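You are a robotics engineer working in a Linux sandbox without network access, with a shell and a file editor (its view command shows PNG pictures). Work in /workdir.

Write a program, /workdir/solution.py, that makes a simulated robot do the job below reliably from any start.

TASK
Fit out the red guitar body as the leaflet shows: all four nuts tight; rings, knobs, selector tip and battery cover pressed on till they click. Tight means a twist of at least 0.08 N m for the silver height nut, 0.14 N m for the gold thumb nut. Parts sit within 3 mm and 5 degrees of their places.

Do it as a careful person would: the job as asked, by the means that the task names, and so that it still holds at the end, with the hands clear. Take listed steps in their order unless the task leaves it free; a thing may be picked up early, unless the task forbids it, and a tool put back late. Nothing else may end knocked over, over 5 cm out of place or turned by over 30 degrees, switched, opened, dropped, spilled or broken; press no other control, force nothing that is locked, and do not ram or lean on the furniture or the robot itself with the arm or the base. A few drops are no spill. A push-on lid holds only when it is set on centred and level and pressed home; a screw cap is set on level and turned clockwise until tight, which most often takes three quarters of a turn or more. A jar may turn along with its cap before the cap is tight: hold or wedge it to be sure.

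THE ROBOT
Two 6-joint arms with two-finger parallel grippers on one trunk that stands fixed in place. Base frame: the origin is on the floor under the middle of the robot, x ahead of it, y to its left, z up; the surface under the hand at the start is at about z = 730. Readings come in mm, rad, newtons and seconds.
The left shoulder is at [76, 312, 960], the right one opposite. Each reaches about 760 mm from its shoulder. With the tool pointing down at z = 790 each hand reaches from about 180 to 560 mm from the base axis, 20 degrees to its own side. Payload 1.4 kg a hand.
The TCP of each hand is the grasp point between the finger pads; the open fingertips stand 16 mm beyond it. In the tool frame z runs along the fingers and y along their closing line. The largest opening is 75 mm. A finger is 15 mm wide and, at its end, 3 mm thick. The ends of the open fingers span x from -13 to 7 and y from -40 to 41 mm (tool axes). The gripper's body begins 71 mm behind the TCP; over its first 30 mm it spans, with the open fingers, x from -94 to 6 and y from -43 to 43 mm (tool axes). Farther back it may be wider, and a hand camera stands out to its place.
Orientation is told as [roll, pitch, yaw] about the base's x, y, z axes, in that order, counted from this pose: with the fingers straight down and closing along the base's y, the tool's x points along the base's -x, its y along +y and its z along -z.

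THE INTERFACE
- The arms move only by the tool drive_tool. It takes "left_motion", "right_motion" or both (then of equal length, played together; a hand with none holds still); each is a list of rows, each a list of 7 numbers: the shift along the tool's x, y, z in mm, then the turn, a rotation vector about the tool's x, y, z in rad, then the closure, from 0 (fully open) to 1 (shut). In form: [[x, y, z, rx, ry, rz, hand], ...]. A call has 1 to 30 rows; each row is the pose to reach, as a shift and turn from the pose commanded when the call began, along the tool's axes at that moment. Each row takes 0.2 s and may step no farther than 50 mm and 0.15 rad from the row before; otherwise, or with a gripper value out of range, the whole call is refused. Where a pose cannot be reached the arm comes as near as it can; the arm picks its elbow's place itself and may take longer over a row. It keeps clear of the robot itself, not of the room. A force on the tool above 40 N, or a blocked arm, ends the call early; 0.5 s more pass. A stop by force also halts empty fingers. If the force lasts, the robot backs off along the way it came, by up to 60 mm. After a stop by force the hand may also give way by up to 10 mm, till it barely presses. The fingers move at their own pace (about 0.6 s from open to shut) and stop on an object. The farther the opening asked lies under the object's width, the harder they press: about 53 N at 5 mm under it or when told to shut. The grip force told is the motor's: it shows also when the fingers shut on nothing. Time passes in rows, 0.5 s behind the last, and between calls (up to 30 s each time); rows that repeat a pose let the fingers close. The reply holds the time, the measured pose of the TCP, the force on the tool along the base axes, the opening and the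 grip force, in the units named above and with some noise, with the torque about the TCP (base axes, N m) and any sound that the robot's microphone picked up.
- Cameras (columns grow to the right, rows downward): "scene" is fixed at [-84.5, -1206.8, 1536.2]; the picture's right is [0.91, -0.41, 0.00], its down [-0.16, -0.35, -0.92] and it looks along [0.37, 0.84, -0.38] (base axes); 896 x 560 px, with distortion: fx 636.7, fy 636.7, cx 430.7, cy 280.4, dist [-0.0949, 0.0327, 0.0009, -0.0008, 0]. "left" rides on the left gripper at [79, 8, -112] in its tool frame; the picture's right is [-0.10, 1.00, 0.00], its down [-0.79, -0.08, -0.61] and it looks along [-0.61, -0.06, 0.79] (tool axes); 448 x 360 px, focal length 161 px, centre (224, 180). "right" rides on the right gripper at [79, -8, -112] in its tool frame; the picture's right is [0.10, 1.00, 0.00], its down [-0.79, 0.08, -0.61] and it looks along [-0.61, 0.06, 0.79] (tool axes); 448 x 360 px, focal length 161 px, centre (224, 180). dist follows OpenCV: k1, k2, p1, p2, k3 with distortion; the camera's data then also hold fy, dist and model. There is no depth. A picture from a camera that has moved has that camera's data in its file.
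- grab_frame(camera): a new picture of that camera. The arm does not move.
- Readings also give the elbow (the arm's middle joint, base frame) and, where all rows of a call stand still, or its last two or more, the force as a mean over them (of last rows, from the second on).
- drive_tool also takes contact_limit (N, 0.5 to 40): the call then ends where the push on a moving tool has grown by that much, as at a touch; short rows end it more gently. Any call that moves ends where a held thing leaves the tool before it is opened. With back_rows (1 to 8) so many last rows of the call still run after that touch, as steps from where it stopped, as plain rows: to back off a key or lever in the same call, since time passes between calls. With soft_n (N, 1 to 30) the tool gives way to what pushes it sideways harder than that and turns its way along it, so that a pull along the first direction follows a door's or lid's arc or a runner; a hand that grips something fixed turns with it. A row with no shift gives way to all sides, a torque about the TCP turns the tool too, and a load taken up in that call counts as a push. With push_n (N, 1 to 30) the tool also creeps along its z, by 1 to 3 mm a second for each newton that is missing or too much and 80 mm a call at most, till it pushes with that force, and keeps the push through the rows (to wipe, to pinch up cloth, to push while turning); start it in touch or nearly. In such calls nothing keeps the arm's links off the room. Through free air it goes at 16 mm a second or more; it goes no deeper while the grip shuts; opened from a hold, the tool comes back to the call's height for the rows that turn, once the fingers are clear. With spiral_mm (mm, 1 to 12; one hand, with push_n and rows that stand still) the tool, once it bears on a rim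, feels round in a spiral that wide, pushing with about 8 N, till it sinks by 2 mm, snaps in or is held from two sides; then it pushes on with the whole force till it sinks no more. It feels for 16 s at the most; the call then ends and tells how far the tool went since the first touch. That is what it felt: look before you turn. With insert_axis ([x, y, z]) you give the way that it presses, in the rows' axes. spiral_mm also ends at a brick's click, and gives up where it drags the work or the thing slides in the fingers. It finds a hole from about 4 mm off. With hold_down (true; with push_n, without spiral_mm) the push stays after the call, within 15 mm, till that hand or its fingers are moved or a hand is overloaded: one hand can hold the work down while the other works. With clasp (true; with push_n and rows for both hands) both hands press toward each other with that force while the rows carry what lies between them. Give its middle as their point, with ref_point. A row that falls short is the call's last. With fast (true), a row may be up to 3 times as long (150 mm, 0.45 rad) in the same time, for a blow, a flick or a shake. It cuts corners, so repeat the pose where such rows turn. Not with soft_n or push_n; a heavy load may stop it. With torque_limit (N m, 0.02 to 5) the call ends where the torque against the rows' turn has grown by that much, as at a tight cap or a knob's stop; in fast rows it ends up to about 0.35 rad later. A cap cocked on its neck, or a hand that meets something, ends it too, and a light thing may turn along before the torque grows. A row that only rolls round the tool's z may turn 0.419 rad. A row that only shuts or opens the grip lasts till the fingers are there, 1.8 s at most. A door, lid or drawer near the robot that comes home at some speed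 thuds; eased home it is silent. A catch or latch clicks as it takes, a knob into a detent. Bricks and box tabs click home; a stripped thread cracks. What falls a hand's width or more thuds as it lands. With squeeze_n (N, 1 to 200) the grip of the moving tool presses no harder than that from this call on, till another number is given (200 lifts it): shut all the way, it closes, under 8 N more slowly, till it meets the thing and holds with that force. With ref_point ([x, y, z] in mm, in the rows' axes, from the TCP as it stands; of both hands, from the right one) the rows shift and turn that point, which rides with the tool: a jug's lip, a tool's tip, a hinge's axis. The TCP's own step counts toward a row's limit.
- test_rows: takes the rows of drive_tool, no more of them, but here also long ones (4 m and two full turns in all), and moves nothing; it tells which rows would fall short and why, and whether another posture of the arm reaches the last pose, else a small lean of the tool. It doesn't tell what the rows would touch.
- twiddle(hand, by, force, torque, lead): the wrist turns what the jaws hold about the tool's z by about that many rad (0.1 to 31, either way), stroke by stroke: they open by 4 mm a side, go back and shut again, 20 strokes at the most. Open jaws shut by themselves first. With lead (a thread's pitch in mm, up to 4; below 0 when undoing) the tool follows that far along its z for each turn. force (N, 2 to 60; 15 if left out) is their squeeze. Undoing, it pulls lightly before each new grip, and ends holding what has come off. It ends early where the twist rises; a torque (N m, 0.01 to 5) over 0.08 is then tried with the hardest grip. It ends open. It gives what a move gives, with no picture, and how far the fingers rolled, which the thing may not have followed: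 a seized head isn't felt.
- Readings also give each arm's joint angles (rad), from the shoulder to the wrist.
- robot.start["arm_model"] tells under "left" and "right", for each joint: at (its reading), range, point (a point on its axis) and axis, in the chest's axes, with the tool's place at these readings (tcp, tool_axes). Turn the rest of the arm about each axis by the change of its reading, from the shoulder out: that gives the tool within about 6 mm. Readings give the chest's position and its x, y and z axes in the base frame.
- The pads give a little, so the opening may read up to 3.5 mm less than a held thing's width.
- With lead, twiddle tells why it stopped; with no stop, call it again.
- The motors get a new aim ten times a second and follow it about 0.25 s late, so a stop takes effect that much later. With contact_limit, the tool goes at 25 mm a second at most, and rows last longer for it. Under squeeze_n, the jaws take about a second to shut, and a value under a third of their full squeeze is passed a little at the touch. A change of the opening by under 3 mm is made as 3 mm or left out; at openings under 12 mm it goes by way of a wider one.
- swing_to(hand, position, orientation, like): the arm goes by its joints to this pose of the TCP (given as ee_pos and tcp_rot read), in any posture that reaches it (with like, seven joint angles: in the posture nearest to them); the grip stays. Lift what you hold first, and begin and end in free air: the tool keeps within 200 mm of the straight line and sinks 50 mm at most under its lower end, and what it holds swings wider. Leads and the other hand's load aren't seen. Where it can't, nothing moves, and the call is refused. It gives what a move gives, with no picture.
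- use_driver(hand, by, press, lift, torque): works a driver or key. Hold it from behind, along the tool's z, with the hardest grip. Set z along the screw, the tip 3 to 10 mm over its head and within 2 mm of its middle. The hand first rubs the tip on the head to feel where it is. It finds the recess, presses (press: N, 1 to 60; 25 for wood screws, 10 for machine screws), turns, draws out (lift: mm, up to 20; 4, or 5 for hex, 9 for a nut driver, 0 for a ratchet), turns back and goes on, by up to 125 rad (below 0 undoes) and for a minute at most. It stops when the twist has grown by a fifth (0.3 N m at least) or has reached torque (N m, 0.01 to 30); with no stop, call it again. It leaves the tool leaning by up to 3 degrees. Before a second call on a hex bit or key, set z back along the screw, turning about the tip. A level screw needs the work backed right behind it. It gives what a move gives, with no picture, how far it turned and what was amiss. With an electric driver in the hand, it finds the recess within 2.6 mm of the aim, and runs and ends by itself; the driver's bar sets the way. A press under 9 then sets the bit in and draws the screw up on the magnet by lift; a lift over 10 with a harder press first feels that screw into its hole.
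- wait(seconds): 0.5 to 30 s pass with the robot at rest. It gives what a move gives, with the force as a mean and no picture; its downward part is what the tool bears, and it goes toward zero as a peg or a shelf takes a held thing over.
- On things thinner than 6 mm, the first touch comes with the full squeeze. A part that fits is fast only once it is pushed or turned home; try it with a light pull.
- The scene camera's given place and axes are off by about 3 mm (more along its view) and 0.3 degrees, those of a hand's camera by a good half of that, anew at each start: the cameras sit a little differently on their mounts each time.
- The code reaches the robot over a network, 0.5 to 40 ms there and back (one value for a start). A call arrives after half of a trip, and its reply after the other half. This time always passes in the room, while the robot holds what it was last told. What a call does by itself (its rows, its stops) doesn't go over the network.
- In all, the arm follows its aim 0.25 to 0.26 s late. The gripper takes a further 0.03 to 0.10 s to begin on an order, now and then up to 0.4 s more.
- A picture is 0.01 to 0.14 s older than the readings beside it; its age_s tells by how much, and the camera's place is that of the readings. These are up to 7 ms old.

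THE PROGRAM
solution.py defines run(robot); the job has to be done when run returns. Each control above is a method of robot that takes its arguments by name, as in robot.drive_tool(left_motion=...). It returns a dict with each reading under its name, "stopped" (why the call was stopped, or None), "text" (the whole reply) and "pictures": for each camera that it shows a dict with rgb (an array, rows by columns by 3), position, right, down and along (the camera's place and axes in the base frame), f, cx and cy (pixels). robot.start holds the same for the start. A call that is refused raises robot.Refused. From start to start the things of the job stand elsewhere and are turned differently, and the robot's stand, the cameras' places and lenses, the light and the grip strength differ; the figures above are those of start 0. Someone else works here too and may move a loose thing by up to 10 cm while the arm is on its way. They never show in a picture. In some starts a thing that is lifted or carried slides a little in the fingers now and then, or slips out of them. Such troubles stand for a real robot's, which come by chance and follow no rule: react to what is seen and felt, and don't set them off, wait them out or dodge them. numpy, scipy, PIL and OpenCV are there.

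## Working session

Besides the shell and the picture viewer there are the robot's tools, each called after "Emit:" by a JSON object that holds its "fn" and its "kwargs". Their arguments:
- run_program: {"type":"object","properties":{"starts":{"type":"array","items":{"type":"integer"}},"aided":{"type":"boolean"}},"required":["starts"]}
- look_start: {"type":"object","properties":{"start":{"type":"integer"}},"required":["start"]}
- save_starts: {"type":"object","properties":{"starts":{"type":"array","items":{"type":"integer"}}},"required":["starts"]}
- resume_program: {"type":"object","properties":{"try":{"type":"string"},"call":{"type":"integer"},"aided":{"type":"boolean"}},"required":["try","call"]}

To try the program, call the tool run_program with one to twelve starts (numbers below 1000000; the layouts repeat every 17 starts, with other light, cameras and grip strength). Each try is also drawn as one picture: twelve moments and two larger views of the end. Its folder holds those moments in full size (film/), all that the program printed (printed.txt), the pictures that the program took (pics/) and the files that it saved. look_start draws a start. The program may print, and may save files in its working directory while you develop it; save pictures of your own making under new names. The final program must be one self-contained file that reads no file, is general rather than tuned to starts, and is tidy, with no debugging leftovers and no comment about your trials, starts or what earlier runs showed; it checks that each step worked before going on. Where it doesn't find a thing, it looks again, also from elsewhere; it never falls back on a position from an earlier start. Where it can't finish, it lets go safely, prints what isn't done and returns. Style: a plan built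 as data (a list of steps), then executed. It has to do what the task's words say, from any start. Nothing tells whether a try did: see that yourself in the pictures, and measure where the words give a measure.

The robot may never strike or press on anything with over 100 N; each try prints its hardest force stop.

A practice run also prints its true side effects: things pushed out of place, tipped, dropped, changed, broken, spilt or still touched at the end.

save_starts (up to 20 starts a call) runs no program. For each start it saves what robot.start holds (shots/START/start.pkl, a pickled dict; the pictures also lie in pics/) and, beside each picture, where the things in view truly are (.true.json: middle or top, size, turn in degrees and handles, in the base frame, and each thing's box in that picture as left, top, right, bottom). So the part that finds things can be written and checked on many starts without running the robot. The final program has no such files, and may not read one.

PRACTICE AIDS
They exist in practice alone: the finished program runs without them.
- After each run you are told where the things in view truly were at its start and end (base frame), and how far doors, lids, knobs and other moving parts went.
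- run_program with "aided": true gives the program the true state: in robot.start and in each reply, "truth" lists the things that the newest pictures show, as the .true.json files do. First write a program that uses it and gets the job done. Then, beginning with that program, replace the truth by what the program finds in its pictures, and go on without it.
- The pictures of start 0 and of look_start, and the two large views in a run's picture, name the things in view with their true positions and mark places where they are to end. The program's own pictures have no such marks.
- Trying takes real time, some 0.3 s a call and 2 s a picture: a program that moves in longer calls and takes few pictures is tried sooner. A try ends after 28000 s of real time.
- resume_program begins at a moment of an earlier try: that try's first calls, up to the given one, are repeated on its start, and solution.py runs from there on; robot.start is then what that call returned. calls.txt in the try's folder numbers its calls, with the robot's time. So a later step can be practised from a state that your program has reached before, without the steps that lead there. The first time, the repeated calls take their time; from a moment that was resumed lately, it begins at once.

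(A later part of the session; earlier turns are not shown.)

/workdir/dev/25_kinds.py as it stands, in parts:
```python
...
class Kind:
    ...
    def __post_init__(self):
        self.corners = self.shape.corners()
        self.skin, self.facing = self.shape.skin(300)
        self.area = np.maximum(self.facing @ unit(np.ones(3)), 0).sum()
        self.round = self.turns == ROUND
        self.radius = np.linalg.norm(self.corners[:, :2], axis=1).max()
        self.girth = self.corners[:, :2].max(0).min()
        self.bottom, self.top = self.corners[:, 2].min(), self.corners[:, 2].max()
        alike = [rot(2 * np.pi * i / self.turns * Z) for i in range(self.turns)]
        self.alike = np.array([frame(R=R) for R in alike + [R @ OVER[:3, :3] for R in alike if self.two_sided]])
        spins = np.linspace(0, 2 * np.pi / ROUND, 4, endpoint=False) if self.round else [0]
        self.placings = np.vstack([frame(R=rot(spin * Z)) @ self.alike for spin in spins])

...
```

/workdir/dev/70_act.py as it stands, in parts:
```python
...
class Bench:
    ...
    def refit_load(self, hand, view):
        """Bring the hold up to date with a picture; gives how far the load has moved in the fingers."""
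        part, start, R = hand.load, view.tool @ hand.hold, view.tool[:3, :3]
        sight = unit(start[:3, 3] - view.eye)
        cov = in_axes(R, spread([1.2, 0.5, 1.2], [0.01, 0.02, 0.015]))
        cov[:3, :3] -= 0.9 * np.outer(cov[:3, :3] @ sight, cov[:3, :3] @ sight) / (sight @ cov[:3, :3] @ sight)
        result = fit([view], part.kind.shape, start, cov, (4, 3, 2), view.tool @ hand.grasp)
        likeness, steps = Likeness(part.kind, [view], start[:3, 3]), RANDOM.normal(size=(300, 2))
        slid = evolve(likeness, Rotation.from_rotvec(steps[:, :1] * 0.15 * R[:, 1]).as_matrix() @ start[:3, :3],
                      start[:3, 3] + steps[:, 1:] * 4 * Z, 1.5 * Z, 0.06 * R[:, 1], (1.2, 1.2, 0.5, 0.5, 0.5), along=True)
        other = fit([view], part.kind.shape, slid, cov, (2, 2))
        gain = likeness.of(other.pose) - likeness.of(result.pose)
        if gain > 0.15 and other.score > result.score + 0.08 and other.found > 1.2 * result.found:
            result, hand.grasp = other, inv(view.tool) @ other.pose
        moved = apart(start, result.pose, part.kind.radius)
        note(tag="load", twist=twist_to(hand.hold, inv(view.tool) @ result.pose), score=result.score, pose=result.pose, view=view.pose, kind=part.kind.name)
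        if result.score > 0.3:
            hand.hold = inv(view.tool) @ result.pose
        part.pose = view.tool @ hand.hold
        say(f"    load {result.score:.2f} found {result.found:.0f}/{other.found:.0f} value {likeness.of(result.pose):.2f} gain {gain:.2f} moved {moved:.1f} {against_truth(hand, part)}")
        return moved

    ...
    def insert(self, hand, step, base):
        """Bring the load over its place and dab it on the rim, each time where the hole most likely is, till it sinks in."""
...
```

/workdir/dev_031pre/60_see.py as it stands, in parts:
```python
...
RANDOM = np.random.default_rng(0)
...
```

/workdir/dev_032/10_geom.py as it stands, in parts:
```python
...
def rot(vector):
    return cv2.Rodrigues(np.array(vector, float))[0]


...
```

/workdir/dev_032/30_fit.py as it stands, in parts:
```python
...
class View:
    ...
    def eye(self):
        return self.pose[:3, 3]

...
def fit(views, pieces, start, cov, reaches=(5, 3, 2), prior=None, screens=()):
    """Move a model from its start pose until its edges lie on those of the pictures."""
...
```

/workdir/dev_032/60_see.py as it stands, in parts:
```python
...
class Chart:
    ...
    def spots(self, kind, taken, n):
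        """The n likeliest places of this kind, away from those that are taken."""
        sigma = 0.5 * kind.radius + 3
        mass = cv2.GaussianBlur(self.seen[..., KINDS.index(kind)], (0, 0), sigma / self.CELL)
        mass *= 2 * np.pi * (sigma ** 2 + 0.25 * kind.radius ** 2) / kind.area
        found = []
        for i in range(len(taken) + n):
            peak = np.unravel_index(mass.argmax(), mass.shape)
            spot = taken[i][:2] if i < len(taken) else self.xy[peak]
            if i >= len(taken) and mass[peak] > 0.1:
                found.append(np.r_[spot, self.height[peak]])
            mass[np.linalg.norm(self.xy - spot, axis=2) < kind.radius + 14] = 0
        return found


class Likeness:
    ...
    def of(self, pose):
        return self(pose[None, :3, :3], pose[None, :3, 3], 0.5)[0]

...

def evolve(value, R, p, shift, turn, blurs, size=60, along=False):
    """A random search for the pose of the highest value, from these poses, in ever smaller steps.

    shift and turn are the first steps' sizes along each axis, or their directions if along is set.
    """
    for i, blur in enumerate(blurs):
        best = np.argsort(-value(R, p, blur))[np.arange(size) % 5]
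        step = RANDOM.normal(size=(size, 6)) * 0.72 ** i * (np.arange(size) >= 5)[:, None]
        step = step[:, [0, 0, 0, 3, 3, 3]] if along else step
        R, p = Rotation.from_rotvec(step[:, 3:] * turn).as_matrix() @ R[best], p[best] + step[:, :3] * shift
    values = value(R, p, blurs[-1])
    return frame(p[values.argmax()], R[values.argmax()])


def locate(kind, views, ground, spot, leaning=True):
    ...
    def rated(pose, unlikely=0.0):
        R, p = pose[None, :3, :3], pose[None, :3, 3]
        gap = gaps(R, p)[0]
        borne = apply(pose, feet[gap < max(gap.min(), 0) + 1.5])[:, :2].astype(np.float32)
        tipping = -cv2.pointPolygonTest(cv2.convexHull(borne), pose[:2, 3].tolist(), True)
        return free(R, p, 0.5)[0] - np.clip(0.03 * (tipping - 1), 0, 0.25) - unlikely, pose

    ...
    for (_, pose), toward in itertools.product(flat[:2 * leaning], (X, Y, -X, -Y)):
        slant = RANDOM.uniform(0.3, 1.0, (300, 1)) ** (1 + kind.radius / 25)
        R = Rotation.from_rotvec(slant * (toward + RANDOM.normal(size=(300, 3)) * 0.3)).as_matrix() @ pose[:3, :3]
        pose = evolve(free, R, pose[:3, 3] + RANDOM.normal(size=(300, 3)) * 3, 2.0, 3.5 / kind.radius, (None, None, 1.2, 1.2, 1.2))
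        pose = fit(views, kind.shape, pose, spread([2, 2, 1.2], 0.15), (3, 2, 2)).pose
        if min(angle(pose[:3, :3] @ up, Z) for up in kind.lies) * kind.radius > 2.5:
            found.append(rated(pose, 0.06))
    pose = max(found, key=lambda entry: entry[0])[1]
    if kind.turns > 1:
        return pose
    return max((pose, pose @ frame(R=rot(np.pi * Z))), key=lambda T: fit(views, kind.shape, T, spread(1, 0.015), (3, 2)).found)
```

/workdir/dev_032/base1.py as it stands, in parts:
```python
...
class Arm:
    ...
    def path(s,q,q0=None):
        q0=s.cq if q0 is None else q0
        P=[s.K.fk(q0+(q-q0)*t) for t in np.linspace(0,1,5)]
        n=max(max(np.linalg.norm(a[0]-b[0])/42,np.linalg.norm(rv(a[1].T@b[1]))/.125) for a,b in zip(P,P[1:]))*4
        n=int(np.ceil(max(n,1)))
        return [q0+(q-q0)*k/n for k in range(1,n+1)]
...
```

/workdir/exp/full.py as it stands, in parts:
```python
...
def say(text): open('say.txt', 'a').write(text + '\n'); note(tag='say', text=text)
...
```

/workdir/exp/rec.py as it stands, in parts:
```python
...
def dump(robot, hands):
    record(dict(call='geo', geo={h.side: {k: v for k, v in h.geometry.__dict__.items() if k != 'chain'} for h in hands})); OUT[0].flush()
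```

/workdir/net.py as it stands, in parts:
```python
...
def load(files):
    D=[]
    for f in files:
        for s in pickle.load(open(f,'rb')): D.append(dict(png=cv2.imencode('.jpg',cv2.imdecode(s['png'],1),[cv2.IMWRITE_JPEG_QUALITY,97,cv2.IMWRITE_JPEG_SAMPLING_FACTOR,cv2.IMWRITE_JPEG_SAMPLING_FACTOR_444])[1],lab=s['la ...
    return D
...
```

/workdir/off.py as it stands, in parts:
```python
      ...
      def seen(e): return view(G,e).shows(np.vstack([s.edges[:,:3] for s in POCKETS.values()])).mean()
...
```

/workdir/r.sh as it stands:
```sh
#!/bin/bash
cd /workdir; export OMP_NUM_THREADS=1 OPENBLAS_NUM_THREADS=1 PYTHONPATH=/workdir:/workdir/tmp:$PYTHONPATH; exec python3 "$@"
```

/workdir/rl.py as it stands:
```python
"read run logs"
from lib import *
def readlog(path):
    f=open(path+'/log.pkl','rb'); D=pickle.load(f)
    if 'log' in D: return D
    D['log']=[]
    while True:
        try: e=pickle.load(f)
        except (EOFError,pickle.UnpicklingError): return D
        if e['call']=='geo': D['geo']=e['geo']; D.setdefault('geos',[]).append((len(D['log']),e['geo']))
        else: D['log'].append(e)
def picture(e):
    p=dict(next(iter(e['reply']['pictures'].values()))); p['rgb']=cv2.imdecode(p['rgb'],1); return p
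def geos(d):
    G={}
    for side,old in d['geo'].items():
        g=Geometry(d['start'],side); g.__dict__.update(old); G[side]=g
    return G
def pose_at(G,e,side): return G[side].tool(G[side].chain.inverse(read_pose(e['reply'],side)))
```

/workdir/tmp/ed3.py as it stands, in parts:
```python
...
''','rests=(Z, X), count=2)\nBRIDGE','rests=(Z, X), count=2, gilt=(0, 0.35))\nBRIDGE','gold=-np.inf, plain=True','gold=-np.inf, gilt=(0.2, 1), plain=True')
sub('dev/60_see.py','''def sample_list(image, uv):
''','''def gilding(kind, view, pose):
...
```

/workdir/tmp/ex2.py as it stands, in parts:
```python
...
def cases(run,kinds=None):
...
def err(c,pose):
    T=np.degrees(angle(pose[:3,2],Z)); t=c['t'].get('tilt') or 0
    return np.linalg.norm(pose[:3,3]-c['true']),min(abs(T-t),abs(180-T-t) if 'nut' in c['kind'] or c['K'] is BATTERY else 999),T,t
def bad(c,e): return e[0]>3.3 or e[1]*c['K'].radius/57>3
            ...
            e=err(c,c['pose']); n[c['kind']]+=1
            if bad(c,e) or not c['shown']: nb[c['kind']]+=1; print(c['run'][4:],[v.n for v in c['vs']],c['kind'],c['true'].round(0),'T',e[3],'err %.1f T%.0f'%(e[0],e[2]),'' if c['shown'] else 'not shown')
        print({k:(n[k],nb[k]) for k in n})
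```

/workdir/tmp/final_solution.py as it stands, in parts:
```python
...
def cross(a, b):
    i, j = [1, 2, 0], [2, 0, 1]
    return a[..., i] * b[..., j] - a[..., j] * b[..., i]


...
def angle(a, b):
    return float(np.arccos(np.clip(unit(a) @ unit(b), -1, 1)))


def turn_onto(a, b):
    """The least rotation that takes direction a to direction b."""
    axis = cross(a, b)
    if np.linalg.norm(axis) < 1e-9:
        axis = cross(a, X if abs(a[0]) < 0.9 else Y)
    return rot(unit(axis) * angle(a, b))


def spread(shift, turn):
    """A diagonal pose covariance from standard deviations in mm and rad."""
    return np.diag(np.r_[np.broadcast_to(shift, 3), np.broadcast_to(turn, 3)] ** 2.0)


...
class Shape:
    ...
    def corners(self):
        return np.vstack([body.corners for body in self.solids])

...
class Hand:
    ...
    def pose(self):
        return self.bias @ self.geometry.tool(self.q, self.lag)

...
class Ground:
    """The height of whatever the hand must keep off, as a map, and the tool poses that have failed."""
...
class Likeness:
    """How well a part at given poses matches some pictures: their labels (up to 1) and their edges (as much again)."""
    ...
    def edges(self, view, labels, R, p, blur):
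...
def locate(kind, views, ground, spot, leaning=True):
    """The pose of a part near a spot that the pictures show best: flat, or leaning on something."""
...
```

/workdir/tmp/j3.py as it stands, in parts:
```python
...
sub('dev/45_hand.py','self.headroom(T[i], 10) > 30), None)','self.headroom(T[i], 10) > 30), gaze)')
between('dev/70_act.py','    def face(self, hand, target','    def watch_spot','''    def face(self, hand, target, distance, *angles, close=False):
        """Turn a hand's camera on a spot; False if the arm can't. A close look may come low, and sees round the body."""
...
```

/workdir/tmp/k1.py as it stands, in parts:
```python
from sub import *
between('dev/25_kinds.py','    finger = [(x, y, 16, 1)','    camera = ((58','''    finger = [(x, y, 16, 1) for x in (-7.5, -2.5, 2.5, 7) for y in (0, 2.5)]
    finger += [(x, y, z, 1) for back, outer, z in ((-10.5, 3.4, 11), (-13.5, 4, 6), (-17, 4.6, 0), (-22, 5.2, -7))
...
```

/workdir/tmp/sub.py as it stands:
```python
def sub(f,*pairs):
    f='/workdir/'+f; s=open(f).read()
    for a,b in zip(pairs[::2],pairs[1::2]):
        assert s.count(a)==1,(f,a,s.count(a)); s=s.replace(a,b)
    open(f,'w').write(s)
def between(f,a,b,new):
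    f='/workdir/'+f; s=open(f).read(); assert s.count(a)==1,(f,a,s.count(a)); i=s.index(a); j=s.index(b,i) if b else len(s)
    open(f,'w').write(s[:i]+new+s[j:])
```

View /workdir/tmp/a.png

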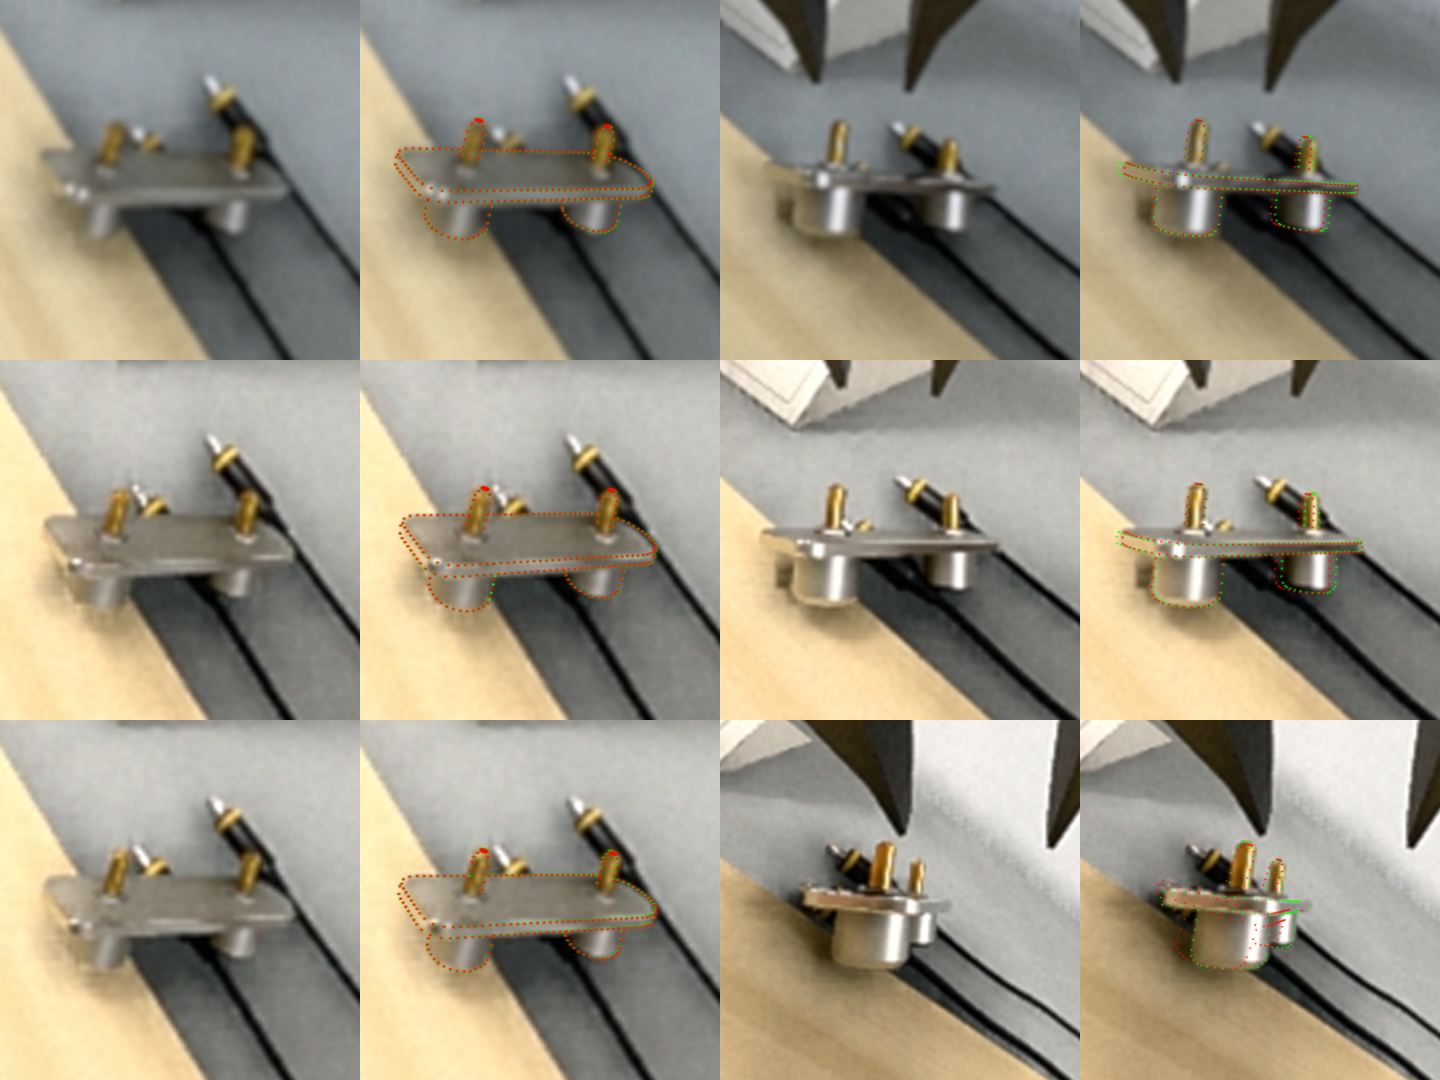

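```bash
cd /workdir && cat > tmp/ln.py <<'E'
"ln.py : the leaning cases of runs 030-032 -> data/ex2_lean.pkl (plus some flat ones -> ex2_flat)"
from ex2 import *
import random
for name,test,n in (('lean',lambda t:6<t<84 or 96<t<174,3),('flat',lambda t:not(6<t<84 or 96<t<174),1)):
    O=[];PP={}; seen=collections.Counter()
    for run in ('030','031','032'):
        out,P=pickle.load(open(f'/workdir/data/ex2_{run}.pkl','rb'))
        for c in out:
            if c['true'] is None or np.linalg.norm(c['true']-c['spot'])>25 or c['run']=='030_start129' or not test(c['t'].get('tilt') or 0): continue
            if name=='lean' and c['kind']=='selector' and abs(c['t']['tilt']-64)<4: continue
            if name=='flat' and random.random()>.09: continue
            key=(c['run'],c['kind'],tuple((c['true']/6).round()),len(c['views'])>1); seen[key]+=1
            if seen[key]>n: continue
            O.append(c)
            for k,_,_ in c['views']: PP[c['run'],k]=P[c['run'],k]
    pickle.dump((O,PP),open(f'/workdir/data/ex2_{name}.pkl','wb')); print(name,len(O),collections.Counter(c['kind'] for c in O))
E
./r.sh tmp/ln.py; cat > tmp/e6.py <<'E'
"e6.py SET : locate anew"
from ex2 import *
R=[]; t0=time.time()
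for c in cases(sys.argv[1],[k.replace('_',' ') for k in sys.argv[2:]]):
    kind=c['K']; pose=locate(kind,c['vs'],Ground(c['others']),c['spot']); b=err(c,pose)
    like=np.array([Likeness(kind,[v],pose[:3,3]).of(pose) for v in c['vs']]); edges=np.array([fit([v], kind.shape, pose, spread(0.5, 0.01), (2,)).score for v in c['vs']])
    R.append((bad(c,b),min(b[0],6),len(c['vs'])>1))
    if bad(c,b): print(c['run'][9:],[v.n for v in c['vs']],c['kind'],'T',b[3],'err %.1f T%.0f'%(b[0],b[2]),like.round(2),edges.round(2))
R=np.array(R); print(len(R),'bad',R[:,0].sum(),'multi bad',R[R[:,2]>0,0].sum(),'mean',R[:,1].mean(),'s/case',(time.time()-t0)/len(R))
E
./r.sh tmp/e6.py lean | cut -c1-130
```

```text
lean 153 Counter({'ring': 49, 'control plate': 47, 'black pickup': 16, 'battery': 10, 'height nut': 10, 'silver pickup': 8, 'battery cover': 5, 'thumb nut': 4, 'tailpiece': 4})
flat 142 Counter({'selector tip': 17, 'knob': 17, 'thumb nut': 17, 'ring': 16, 'height nut': 14, 'battery': 11, 'tailpiece': 11, 'battery cover': 11, 'selector': 9, 'silver pickup': 6, 'bridge': 5, 'control plate': 5, 'black pickup': 3})
122 [3213] control plate T 39 err 3.8 T41 [0.47] [0.55]
122 [3213, 3215] control plate T 39 err 5.3 T38 [0.49 0.19] [0.52 0.55]
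139 [1314, 1317] control plate T 39 err 5.5 T14 [0.38 0.03] [0.42 0.4 ]
139 [1317] control plate T 39 err 22.7 T0 [0.04] [0.34]
140 [2864] control plate T 13 err 5.9 T13 [1.41] [0.78]
140 [2867] control plate T 13 err 5.8 T11 [1.32] [0.76]
140 [2881] control plate T 13 err 4.5 T14 [1.35] [0.81]
140 [2884] control plate T 13 err 5.2 T14 [1.26] [0.79]
140 [2899] control plate T 13 err 5.6 T15 [1.36] [0.83]
140 [2927] control plate T 34 err 6.3 T66 [0.24] [0.32]
140 [3019] control plate T 13 err 5.6 T11 [1.16] [0.76]
140 [3026] control plate T 13 err 3.8 T12 [1.17] [0.75]
140 [3029] control plate T 13 err 4.5 T14 [1.24] [0.82]
145 [1497] control plate T 13 err 5.5 T57 [1.] [0.51]
150 [1181] battery T 50 err 2.6 T121 [0.36] [0.59]
150 [1181, 1184] battery T 50 err 10.1 T0 [-0.11  0.36] [0.19 0.31]
156 [1195] control plate T 39 err 7.2 T12 [0.28] [0.41]
156 [1195, 1198] control plate T 39 err 7.4 T27 [0.39 0.22] [0.45 0.48]
156 [1198] control plate T 39 err 19.8 T0 [-0.06] [0.31]
156 [1201] control plate T 39 err 7.3 T13 [0.38] [0.39]
159 [1037] silver pickup T 24 err 4.1 T23 [1.04] [0.58]
160 [1330] control plate T 13 err 1.6 T9 [1.24] [0.62]
160 [1330, 1334] control plate T 13 err 1.9 T17 [1.46 0.97] [0.78 0.69]
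162 [1062] control plate T 13 err 3.5 T69 [0.86] [0.45]
153 bad 24.0 multi bad 5.0 mean 2.015958864014531 s/case 1.5295563881693324
```

```bash
cd /workdir && cp dev/60_see.py tmp/60_see_old.py && python3 - <<'E'
import sys; sys.path.insert(0,'tmp')
from sub import *
between('dev/60_see.py','def evolve(','    values = value(R, p, blurs[-1])','''def evolve(value, R, p, shifts, turns, blurs, size=60):
    """A random search for the pose of the highest value: from these poses, along these shifts and turns, in ever smaller steps."""
    for i, blur in enumerate(blurs):
        best, scale = np.argsort(-value(R, p, blur))[np.arange(size) % 5], 0.72 ** i * (np.arange(size) >= 5)[:, None]
        shift, turn = (scale * RANDOM.normal(size=(size, len(ways))) @ np.array(ways) for ways in (shifts, turns))
        R, p = Rotation.from_rotvec(turn).as_matrix() @ R[best], p[best] + shift
''')
between('dev/60_see.py','    found = []\n    for up in (up for up in kind.lies','    if kind.turns > 1:','''    def leant(pose, slants):
        """The best pose near one that is turned by these shares of the likely slant about its own axes."""
        turns = pose[:3, :3].T / np.maximum(kind.levers, 17)[:, None]
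        R = Rotation.from_rotvec(17 * slants @ turns).as_matrix() @ pose[:3, :3]
        p = pose[:3, 3] + RANDOM.normal(size=(len(R), 3)) * 3
        pose = evolve(free, R, p, 2 * np.eye(3), 4 * turns, (None, None, 1.2, 1.2, 1.2))
        pose = fit(views, kind.shape, pose, spread([2, 2, 1.2], 0.15), (3, 2, 2)).pose
        slant = min(angle(pose[:3, :3] @ up, Z) for up in kind.lies)
        return [rated(pose, 0.06)] if slant * kind.radius > 2.5 else []

    def best(n):
        return [pose for _, pose in sorted(found, key=lambda entry: -entry[0])[:n]]

    found = []
    for up in (up for up in kind.lies if up[2] >= 0 or not kind.plain):
        for quarter in range(1 if kind.round and abs(up[2]) == 1 else 2 if kind.turns == 2 else 4):
            R = np.array([rot(yaw * Z) @ turn_onto(up, Z) for yaw in (quarter + np.arange(200) / 200) * np.pi / 2])
            p = spot + RANDOM.normal(size=(len(R), 3)) * (5 + 0.1 * kind.radius)
            found.append(rated(evolve(standing, R, p, 3 * np.eye(3), [0.25 * Z], (None, None, None, 1.2, 1.2, 0.5, 0.5, 0.5))))
    for pose in best(2 * leaning):
        for axis, side in itertools.product(np.eye(3)[np.argsort(np.abs(pose[2, :3]))[:2]], (-1, 1)):
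            found += leant(pose, RANDOM.uniform(0.15, 1, (300, 1)) * (side * axis + RANDOM.normal(size=(300, 3)) * 0.35))
    for pose in best(3 * leaning):
        found += leant(pose, RANDOM.normal(size=(300, 3)) * 0.25)
    pose = best(1)[0]
''')
sub('dev/70_act.py','1.5 * Z, 0.06 * R[:, 1], (1.2, 1.2, 0.5, 0.5, 0.5), along=True)','[1.5 * Z], [0.06 * R[:, 1]], (1.2, 1.2, 0.5, 0.5, 0.5))')
sub('dev/25_kinds.py',"        self.girth = ","        self.levers = np.linalg.norm(cross(self.corners[:, None], np.eye(3)), axis=2).max(0)\n        self.girth = ")
E
./r.sh tmp/e6.py lean | cut -c1-130; tail -1 tmp/net6.txt
```

```text
121 [1460] control plate T 11 err 1.6 T18 [0.52] [0.65]
122 [3213] control plate T 39 err 4.4 T41 [0.47] [0.55]
122 [3213, 3215] control plate T 39 err 4.4 T38 [0.49 0.17] [0.53 0.56]
126 [1538] control plate T 13 err 2.2 T9 [1.29] [0.74]
130 [1399] battery T 25 err 1.5 T31 [1.2] [0.79]
139 [1317] control plate T 39 err 22.4 T0 [0.04] [0.34]
140 [2864] control plate T 13 err 5.8 T13 [1.41] [0.78]
140 [2867] control plate T 13 err 4.6 T12 [1.3] [0.75]
140 [2881] control plate T 13 err 4.8 T14 [1.37] [0.82]
140 [2884] control plate T 13 err 5.2 T14 [1.26] [0.79]
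140 [2899] control plate T 13 err 4.3 T9 [1.14] [0.74]
140 [2927] control plate T 34 err 4.5 T33 [0.81] [0.71]
140 [3019] control plate T 13 err 4.5 T8 [1.11] [0.68]
140 [3026] control plate T 13 err 4.3 T12 [1.2] [0.8]
140 [3029] control plate T 13 err 3.8 T12 [1.09] [0.81]
145 [1308] ring T 10 err 3.9 T9 [1.54] [0.76]
150 [1181] battery T 50 err 2.8 T120 [0.36] [0.59]
150 [1181, 1184] battery T 50 err 4.3 T53 [0.32 0.24] [0.36 0.44]
156 [1198] control plate T 39 err 9.0 T38 [0.33] [0.64]
156 [1201] control plate T 39 err 4.3 T40 [0.51] [0.56]
159 [1037] silver pickup T 24 err 4.0 T23 [1.03] [0.58]
159 [1146] ring T 10 err 3.6 T10 [1.14] [0.61]
153 bad 22.0 multi bad 2.0 mean 1.9099836291962748 s/case 1.779205174227945
5000 436s loss 0.2529 up 0.140 
```

```bash
cd /workdir && ./r.sh tmp/e6.py flat | cut -c1-130; ./r.sh tmp/smoke.py 2>&1 | tail -5
```

```text
126 [1568, 1571] control plate T 0 err 3.2 T12 [1.41 1.18] [0.69 0.6 ]
140 [636, 639] tailpiece T 0 err 4.4 T0 [1.04 0.72] [0.81 0.71]
140 [2752] ring T 0 err 5.6 T0 [1.28] [0.84]
140 [2819] selector T 0 err 4.5 T0 [1.14] [0.78]
140 [3099] battery cover T 0 err 4.8 T0 [1.58] [0.75]
140 [3119] battery cover T 0 err 4.5 T0 [1.63] [0.89]
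144 [2066, 2068] thumb nut T 0 err 17.6 T90 [0.84 0.52] [0.5  0.44]
144 [2108] thumb nut T 0 err 16.2 T0 [0.89] [0.66]
149 [1202] selector tip T 89 err 4.7 T0 [0.86] [0.72]
157 [627] bridge T 0 err 62.1 T0 [-1.28] [0.1]
166 [1191] selector tip T 89 err 4.5 T0 [0.64] [0.77]
142 bad 11.0 multi bad 3.0 mean 1.1389558145316923 s/case 1.3712147575029185
control plate 112 14
battery cover 115 15
selector tip 118 15
knob 106 15
knob 99 15
```

```bash
cd /workdir && sed -n '/^ring/,/^battery/p' runs/032_start162/say.txt | cut -c1-150 | head -60; ./r.sh tmp/fin.py 032 2>&1 | cut -c1-200 | head -30
```

```text
ring t 1957 call 874 real 1382 cpu 111
  seen [1.71] [0.77] [-433.2  163.9  -37.1] T9 err [-0.5  1.  -1.1] trueT 10
    plan 15.4 take 3.3 onward 3.0 stops 42
  seen [1.65, 1.08] [0.77, 0.75] [-432.6  162.8  -35.3] T10 err [ 0.  -0.1  0.7] trueT 10
  left tilt 45 final False opening 70 miss [ 0.6 -0.3  0.3]
  width 50.7 of 52.0
    load 0.56 found 111/20 value -0.22 gain -0.01 moved 0.5 err [-0.4 -0.1  0.8] trueT 10
  put at [-246.  -96.  -36.] tilt 45 slant -0 lift 0.0 miss [0.1 0.3 1. ]
  seen [1.56] [0.72] [-327.8  138.3  -32. ] T0 err [-0.2  0.4 -1. ] trueT 1
    plan 9.7 take 3.1 onward 3.0 stops 0
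  seen [1.53, 1.37] [0.72, 0.75] [-327.7  138.   -32. ] T0 err [-0.1  0.1 -1. ] trueT 1
  left tilt 23 final True opening 70 miss [ 0.1  0.3 -0.3]
  width 50.7 of 52.0
    load 0.65 found 173/174 value 0.52 gain -0.00 moved 0.9 err [-0.1  0.3 -0.3] trueT 1
  fitting at tilt 22 lift 0.5
    load 0.68 found 184/184 value 0.64 gain -0.00 moved 0.6 err [ 1.1 -0.2  1. ] trueT 1
    base 0.61 [-29.2  -1.2  -0.5]
    load 0.69 found 186/187 value 0.84 gain -0.00 moved 0.4 err [ 0.2 -0.2  0.9] trueT 0
    base 0.62 [-29.1  -0.9  -0.6]
  dab 0 aim [0. 0.] top 11.6 landed [ 0.7 -0.6 11.5] now [-0.3 -0.5  5.2]
    press 14 z 20.4 F [0.8, 0.0, 9.8] w 50.7 strain [ 0.1  7.8  4.7  5.4 -1.7  0.1]
    press 20 z 20.1 F [-0.4, -0.5, 16.7] w 50.7 strain [ 0.1 11.2  6.7  7.8 -2.4  0.2]
    press 26 z 20.1 F [-1.3, 1.6, 21.3] w 50.7 strain [ 0.2 14.5  8.6  9.7 -3.1  0.3]
    press 32 z 16.0 F [1.6, 0.1, 26.6] w 50.7 strain [ 0.2 17.8 10.5 11.3 -3.7  0.3]
    eased z 19.7 F [2.6, -1.6, 1.7] w 50.7
    load 0.71 found 192/193 value 0.90 gain -0.00 moved 0.1 err [0.9 0.1 0.8] trueT 1
    base 0.62 [-29.1  -0.4  -1.1]
  dab 1 aim [-0.2  0.5] top 11.6 landed [ 0.1  0.6 11.3] now [ 0.8 -0.4  4.3]
    press 14 z 20.9 F [0.0, 0.1, 10.1] w 50.7 strain [ 0.1  7.8  4.7  5.3 -1.3  0.1]
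    press 20 z 20.5 F [-1.1, 0.3, 16.5] w 50.7 strain [ 0.1 11.2  6.6  7.3 -1.9  0.1]
    press 26 z 19.3 F [-0.3, 1.3, 21.8] w 50.7 strain [ 0.2 14.5  8.5  9.1 -2.3  0.2]
    heard: snap
    press 32 z 14.9 F [0.9, 0.8, 26.2] w 50.7 strain [ 0.2 17.7 10.4 10.6 -2.9  0.3]
    eased z 19.3 F [-1.7, 2.1, 1.4] w 50.7
    heard: pop
ring t 2118 call 945 real 1506 cpu 127
  seen [1.41] [0.76] [-245.6  -96.5  -32. ] T0 err [ 0.1 -0.4  0. ] trueT 0
    plan 6.4 take 1.7 onward 4.4 stops 0
  seen [1.42, 1.37] [0.76, 0.77] [-245.7  -96.6  -32. ] T0 err [-0.  -0.5  0. ] trueT 0
  left tilt 15 final True opening 70 miss [-0.1 -0.2  1.2]
  width 50.7 of 52.0
    load 0.67 found 191/191 value 0.73 gain -0.00 moved 0.8 err [-0.1 -0.7 -0.2] trueT 0
  fitting at tilt 15 lift 0.0
    load 0.69 found 197/198 value 0.53 gain -0.00 moved 0.5 err [1.1 0.3 1. ] trueT 1
    base 0.63 [46.8  0.8 -2.1]
    load 0.69 found 197/197 value 1.03 gain -0.00 moved 0.2 err [1.2 0.2 0.9] trueT 0
    base 0.55 [46.  -1.8  0.1]
  dab 0 aim [0. 0.] top 11.6 landed [ 0.4  0.3 10.8] now [1.9 1.2 1.7]
    press 14 z 21.4 F [4.0, -2.9, 12.6] w 50.7 strain [0.1 8.6 4.6 1.7 0.  0. ]
    press 20 z 21.2 F [-2.2, 1.4, 17.6] w 50.7 strain [ 0.2 12.2  6.5  2.5  0.   0.1]
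    heard: snap
    press 26 z 19.4 F [-0.5, 0.3, 23.7] w 50.7 strain [ 0.2 15.8  8.4  2.8 -0.   0.1]
    eased z 19.7 F [-1.8, 1.0, 1.6] w 50.7
battery t 2170 call 971 real 1553 cpu 131
153 pick -0.1 -0.6 y+1 | pick +0.8 -0.3 y+1 | batt -0.7 -1.7 y+0 | sele +1.1 -0.8 y+0 | plat +1.8 -0.6 y+0 | cove +1.3 +0.4 y-1 | tail -0.1 -1.3 y+0 | brid -0.4 +0.5 y+1
156 
157 pick -1.2 -0.6 y+0 | pick -1.3 +0.1 y+1 | batt -0.7 -0.5 y+0 | sele +0.3 -0.0 y+0 | plat +1.8 -1.4 y+0 | tail -0.2 -0.9 y-1 | brid +12.4 +160.1 y+86
158 pick -1.1 -0.1 y+0 | pick -1.2 -0.1 y+0 | batt -1.2 -2.1 y+0 | sele -0.4 +1.1 y+0 | plat -1.7 +0.0 y+0 | cove -1.2 +1.9 y+0 | tail -1.2 -2.1 y+0 | brid -0.4 -1.1 y-1
159 pick -415.1 -152.1 y+10 | pick -357.2 -33.1 y-1 | batt +385.9 -60.1 y+14 | sele +241.7 +29.1 y+0 | plat +405.4 +242.0 y-77 | cove +491.9 -0.1 y-73 | tail +162.8 -197.1 y+72 | brid -307.3 -45.1 y-3
160 pick -1.1 -0.6 y+0 | pick -1.2 -0.3 y+0 | batt -1.7 -0.7 y+0 | sele +248.3 +100.6 y+0 | plat -1.2 +0.3 y-1 | cove +0.3 +0.4 y-1 | tail -0.2 +0.7 y-1 | brid -1.3 -0.5 y+0
161 pick -275.5 -36.4 y+1 | pick -486.3 -54.8 y+33 | batt +433.8 -255.1 y+67 | plat +427.2 +208.8 y-31 | cove +322.1 -43.0 y-68 | tail -1.1 -0.4 y+0 | brid -0.3 -3.5 y+0
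162 
164 pick -1.1 -0.1 y+0 | pick +0.8 -0.1 y+0 | batt -1.2 -2.1 y+1 | sele +1.6 -0.9 y+0 | plat -0.7 -1.0 y-1 | cove -0.2 -1.1 y+1 | tail -0.2 -0.1 y+0 | brid -1.4 -1.1 y+1
165 pick -0.1 -0.6 y+0 | pick -1.2 -1.3 y+0 | batt -0.7 -1.7 y+0 | sele +0.0 +1.2 y+0 | plat +0.8 -0.7 y-1 | cove +0.3 -0.6 y-1 | tail -0.2 +0.7 y+0 | brid -0.3 -0.5 y+1
166 pick -1.1 -0.1 y+0 | pick -1.2 -0.1 y+0 | batt -0.2 -0.1 y+0 | sele -0.4 -0.9 y+0 | plat -0.7 +1.0 y-2 | cove -0.2 +0.9 y-1 | tail -1.2 +0.9 y+0 | brid -1.4 -0.1 y+0
174 
```

```bash
cd /workdir && grep -c "heard: pop" runs/03[012]_start*/say.txt | grep -v ":0"; grep -h "heard" runs/03[012]_start*/say.txt | sort | uniq -c | sort -rn | head; grep -B7 -A4 "heard: pop" runs/03[012]_start*/say.txt | cut -c6-170 | head -90; cat tmp/calls.py | head -30
```

```text
runs/030_start126/say.txt:1
runs/032_start162/say.txt:1
    128     heard: snap
     30     heard: snap | stops so far: 1
     13     heard: snap | stops so far: 4
     12     heard: snap | stops so far: 1, the hardest at 40 N
      7     heard: snap | stops so far: 3
      5     heard: snap | stops so far: 1 | stopped in row 6 (right hand
      4     heard: snap | stops so far: 2, the hardest at 40 N
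      3     press 32 stopped heard: snap | stops so far: 1 | stopped in row 6 (right hand): the arm was blocked; the commanded pose is now the measured one
      3     heard: snap | stops so far: 1 | stopped in row 6 (left hand)
      2     press 26 stopped heard: snap | stops so far: 1 | stopped in row 6 (left hand): the arm was blocked; the commanded pose is now the measured one
030_start126/say.txt-    load 0.57 found 113/32 value 0.16 gain 0.07 moved 1.6 err [-3.3 -1.   0.3] trueT 0
030_start126/say.txt-    base 0.64 [-28.9   0.2  -0.8]
030_start126/say.txt-  dab 2 aim [-0.2  0.8] top 11.6 landed [-1.1  0.9 11.3] now [ 0.8 -0.2  2.2]
030_start126/say.txt-    press 14 z 19.1 F [-1.4, 1.3, 10.5] w 50.5 strain [-0.   9.4  5.3 12.5 -5.3  0.4]
030_start126/say.txt-    press 20 z 18.4 F [-8.8, 4.1, 17.1] w 50.5 strain [-0.2 12.9  6.6 12.5 -7.4  1. ]
030_start126/say.txt-    heard: snap
030_start126/say.txt-    press 26 z 17.5 F [-8.7, 3.9, 23.8] w 50.9 strain [-0.3 16.4  7.8 12.5 -9.6  1.6]
030_start126/say.txt:    heard: pop
030_start126/say.txt-    eased z 17.5 F [-1.8, 1.1, 1.0] w 50.5
030_start126/say.txt-    load 0.55 found 112/32 value 0.14 gain 0.05 moved 1.6 err [-2.6 -0.9 -0.3] trueT 0
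030_start126/say.txt-    base 0.60 [-29.    0.2  -0.8]
030_start126/say.txt-  dab 3 aim [0.8 0.5] top 11.6 landed [ 0.4  0.6 11. ] now [ 0.8 -0.3  3.6]

032_start162/say.txt-  dab 1 aim [-0.2  0.5] top 11.6 landed [ 0.1  0.6 11.3] now [ 0.8 -0.4  4.3]
032_start162/say.txt-    press 14 z 20.9 F [0.0, 0.1, 10.1] w 50.7 strain [ 0.1  7.8  4.7  5.3 -1.3  0.1]
032_start162/say.txt-    press 20 z 20.5 F [-1.1, 0.3, 16.5] w 50.7 strain [ 0.1 11.2  6.6  7.3 -1.9  0.1]
032_start162/say.txt-    press 26 z 19.3 F [-0.3, 1.3, 21.8] w 50.7 strain [ 0.2 14.5  8.5  9.1 -2.3  0.2]
032_start162/say.txt-    heard: snap
032_start162/say.txt-    press 32 z 14.9 F [0.9, 0.8, 26.2] w 50.7 strain [ 0.2 17.7 10.4 10.6 -2.9  0.3]
032_start162/say.txt-    eased z 19.3 F [-1.7, 2.1, 1.4] w 50.7
032_start162/say.txt:    heard: pop
032_start162/say.txt-ring t 2118 call 945 real 1506 cpu 127
032_start162/say.txt-  seen [1.41] [0.76] [-245.6  -96.5  -32. ] T0 err [ 0.1 -0.4  0. ] trueT 0
032_start162/say.txt-    plan 6.4 take 1.7 onward 4.4 stops 0
032_start162/say.txt-  seen [1.42, 1.37] [0.76, 0.77] [-245.7  -96.6  -32. ] T0 err [-0.  -0.5  0. ] trueT 0
"calls.py RUN a b [names]: calls with tool pose in the guitar frame"
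from rl import *
d=readlog('/workdir/runs/'+sys.argv[1]); a,b=int(sys.argv[2]),int(sys.argv[3]); G=geos(d); n=0
for at,e in enumerate(d['log']):
    if e['call']!='note': n=e['n']
    if not a<=n<=b: continue
    if e.get('tag')=='say' and not e['text'].startswith(('    load','    base')): print('      ',e['text'][:110])
    if e['call']=='note': continue
    r=e['reply']
    if e['call']=='grab_frame':
        print(n,'pic',*['%s %s y%d T%s'%(t['name'][-8:],[int(x) for x in t['centre']],t['yaw'],t.get('tilt')) for t in r.get('truth') or [] if any(k in t['name'] for k in sys.argv[4:])]); continue
    s=e['args'].get('hand') or ('left' if 'left_motion' in e['args'] else 'right'); g=G[s]; g.__dict__.update(next((x for x in d['geos'] if x[0]>at),d['geos'][-1])[1][s])
    T=g.tool(g.chain.inverse(read_pose(r,s)))
    print(n,e['call'][:5],s[0],len(e['args'].get(s+'_motion',[])),T[:3,3].round(1),'tilt %.0f'%np.degrees(angle(T[:3,2],-Z)),'F',r[s+'_ft_force'],'w',r[s+'_width'],r['stopped'] or '')
```

```bash
cd /workdir && ./r.sh tmp/calls.py 032_start162 925 952 ring | cut -c1-170; tail -30 runs/032_start162/printed.txt | cut -c1-200
```

```text
925 drive l 7 [-29.7  -1.7  28.5] tilt 21 F [-3.1, 1.7, 2.1] w 50.7 
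926 drive l 12 [-30.8  -1.8  22.4] tilt 21 F [-3.2, 2.1, 1.7] w 50.7 
         dab 0 aim [0. 0.] top 11.6 landed [ 0.7 -0.6 11.5] now [-0.3 -0.5  5.2]
927 drive l 6 [-30.3  -2.6  17.8] tilt 21 F [0.8, 0.0, 9.8] w 50.7 
           press 14 z 20.4 F [0.8, 0.0, 9.8] w 50.7 strain [ 0.1  7.8  4.7  5.4 -1.7  0.1]
928 drive l 6 [-31.5  -3.9  16.4] tilt 21 F [-0.4, -0.5, 16.7] w 50.7 
           press 20 z 20.1 F [-0.4, -0.5, 16.7] w 50.7 strain [ 0.1 11.2  6.7  7.8 -2.4  0.2]
929 drive l 6 [-31.   -5.1  15.4] tilt 20 F [-1.3, 1.6, 21.3] w 50.7 
           press 26 z 20.1 F [-1.3, 1.6, 21.3] w 50.7 strain [ 0.2 14.5  8.6  9.7 -3.1  0.3]
930 drive l 6 [-32.7  -8.3  10.5] tilt 20 F [1.6, 0.1, 26.6] w 50.7 
           press 32 z 16.0 F [1.6, 0.1, 26.6] w 50.7 strain [ 0.2 17.8 10.5 11.3 -3.7  0.3]
931 drive l 5 [-29.9  -0.7  19.5] tilt 21 F [2.6, -1.6, 1.7] w 50.7 
           eased z 19.7 F [2.6, -1.6, 1.7] w 50.7
932 drive l 6 [-30.3   1.   39.9] tilt 22 F [-0.4, -0.7, -3.9] w 50.7 
933 pic kup ring [370, 289, 746] y-112 T0 kup ring [466, 73, 803] y-90 T1
934 drive l 14 [-30.5   4.4  36.6] tilt 22 F [1.7, -1.3, -0.3] w 50.7 
935 drive l 14 [-29.5   3.5  36.7] tilt 22 F [0.7, -1.0, -0.2] w 50.7 
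936 drive l 7 [-31.1   0.6  27.5] tilt 21 F [-5.8, 2.7, 3.0] w 50.7 
937 drive l 12 [-30.5  -0.6  20.8] tilt 20 F [0.2, 0.8, 1.4] w 50.7 
         dab 1 aim [-0.2  0.5] top 11.6 landed [ 0.1  0.6 11.3] now [ 0.8 -0.4  4.3]
938 drive l 6 [-30.2  -2.4  18. ] tilt 20 F [0.0, 0.1, 10.1] w 50.7 
           press 14 z 20.9 F [0.0, 0.1, 10.1] w 50.7 strain [ 0.1  7.8  4.7  5.3 -1.3  0.1]
939 drive l 6 [-31.   -3.2  16.6] tilt 20 F [-1.1, 0.3, 16.5] w 50.7 
           press 20 z 20.5 F [-1.1, 0.3, 16.5] w 50.7 strain [ 0.1 11.2  6.6  7.3 -1.9  0.1]
940 drive l 6 [-32.5  -5.7  14.3] tilt 19 F [-0.3, 1.3, 21.8] w 50.7 
           press 26 z 19.3 F [-0.3, 1.3, 21.8] w 50.7 strain [ 0.2 14.5  8.5  9.1 -2.3  0.2]
941 drive l 6 [-32.7  -8.2   9.1] tilt 19 F [0.9, 0.8, 26.2] w 50.7 
           heard: snap
           press 32 z 14.9 F [0.9, 0.8, 26.2] w 50.7 strain [ 0.2 17.7 10.4 10.6 -2.9  0.3]
942 drive l 5 [-30.2  -0.6  18.8] tilt 20 F [-1.7, 2.1, 1.4] w 50.7 
           eased z 19.3 F [-1.7, 2.1, 1.4] w 50.7
943 drive l 1 [-30.1  -0.6  19.9] tilt 20 F [1.2, -0.2, 0.3] w 55.8 
           heard: pop
944 drive l 1 [-30.1  -0.7  19.9] tilt 20 F [1.0, -0.7, 0.1] w 69.6 
945 drive l 8 [-29.4   1.1  66.5] tilt 21 F [0.3, 0.6, -3.2] w 69.6 
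       ring t 2118 call 945 real 1506 cpu 127
946 drive l 16 [-273.1  -55.5   32.3] tilt 0 F [0.7, 0.0, -1.1] w 74.7 
947 swing l 0 [-272.9  -55.7   32.2] tilt 0 F [-1.0, 0.0, 0.1] w 74.7 
948 pic kup ring [370, 289, 746] y-112 T0 kup ring [466, 73, 783] y-91 T0
         seen [1.41] [0.76] [-245.6  -96.5  -32. ] T0 err [ 0.1 -0.4  0. ] trueT 0
           plan 6.4 take 1.7 onward 4.4 stops 0
949 drive l 18 [-247.   -97.3   24.3] tilt 14 F [0.3, -0.1, 0.3] w 69.6 
950 swing l 0 [-247.3  -97.2   24.3] tilt 15 F [-0.4, 0.4, -0.3] w 69.6 
951 pic kup ring [370, 289, 746] y-112 T0 kup ring [466, 73, 783] y-91 T0
         seen [1.42, 1.37] [0.76, 0.77] [-245.7  -96.6  -32. ] T0 err [-0.  -0.5  0. ] trueT 0
952 drive l 18 [-245.5  -96.1  -16.5] tilt 15 F [0.9, -0.4, -0.4] w 69.6 
         left tilt 15 final True opening 70 miss [-0.1 -0.2  1.2]
The guitar is fitted out.
```

```bash
cd /workdir && cat > tmp/pr.py <<'E'
import glob,re,sys,collections
C=collections.defaultdict(list)
for f in sorted(glob.glob('/workdir/runs/03[12]_start*/say.txt')):
    step=None; seq=[]
    def flush():
        if step in('ring','knob','selector tip','battery cover'):
            C[step].append(len([s for s in seq if s[0]=='d' and 'p' in s]))
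            if C[step][-1]>1: print(f[14:26],step,' '.join(seq)[:420])
    for l in open(f):
        if not l.startswith(' '): flush(); step=l.split(' t ')[0]; seq=[]
        m=re.match(r'  dab \d+ .*now \[(.*)\]',l)
        if m: seq.append('d(%s)'%','.join(m.group(1).split()))
        if l.startswith('    press') and seq and not seq[-1].endswith('p') and '!' not in seq[-1]: seq[-1]+='p'
        if 'heard: snap' in l and seq: seq[-1]+='!'
        if 'TROUBLE' in l: seq.append('T')
        m=re.match(r'  fitting at tilt (\d+)',l)
        if m: seq.append('t'+m.group(1))
for k,v in C.items(): print(k,collections.Counter(v))
E
python3 tmp/pr.py
```

```text
031_start140 battery cover t52 d(0.,-0.4,2.4)p d(1.1,2.9,5.8)p d(0.6,-1.3,2.)p!!
031_start143 knob t0 d(3.,1.7,19.3) d(0.5,0.9,18.9) d(0.5,-0.4,19.3) d(-0.4,0.6,19.4) d(0.5,-1.2,19.6) d(0.1,-5.6,11.6)p d(0.8,-2.8,12.9)p d(0.3,-4.7,12.4)p d(-0.7,-3.,12.5)p d(-2.,-2.1,12.7)p T t1 d(0.,-2.1,0.5)p!
031_start146 battery cover t50 d(-0.7,0.4,1.4)p d(-0.4,0.6,1.9)p!!
032_start157 ring t52 d(-0.7,-1.6,4.1)p d(-1.3,-1.6,1.7)p d(1.1,-0.6,1.8)p!!
032_start160 battery cover t45 d(1.3,0.2,4.9)p d(0.5,-1.2,1.7)p!
032_start162 ring t22 d(-0.3,-0.5,5.2)p d(0.8,-0.4,4.3)p!
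032_start166 battery cover t0 d(0.5,1.1,2.1)p d(-0.1,-0.5,2.)p d(1.8,-0.2,1.5)p d(-1.6,-1.4,-0.4)p!
032_start174 ring t53 d(0.6,-2.1,2.4)p d(0.7,-1.2,2.9)p!!
032_start174 battery cover t52 d(0.3,-0.9,2.5)p d(0.3,-2.,2.3)p d(-1.1,-1.,2.)!
ring Counter({1: 45, 2: 2, 3: 1})
battery cover Counter({1: 17, 2: 3, 0: 2, 3: 1, 4: 1})
selector tip Counter({0: 24})
knob Counter({1: 42, 0: 5, 6: 1})
```

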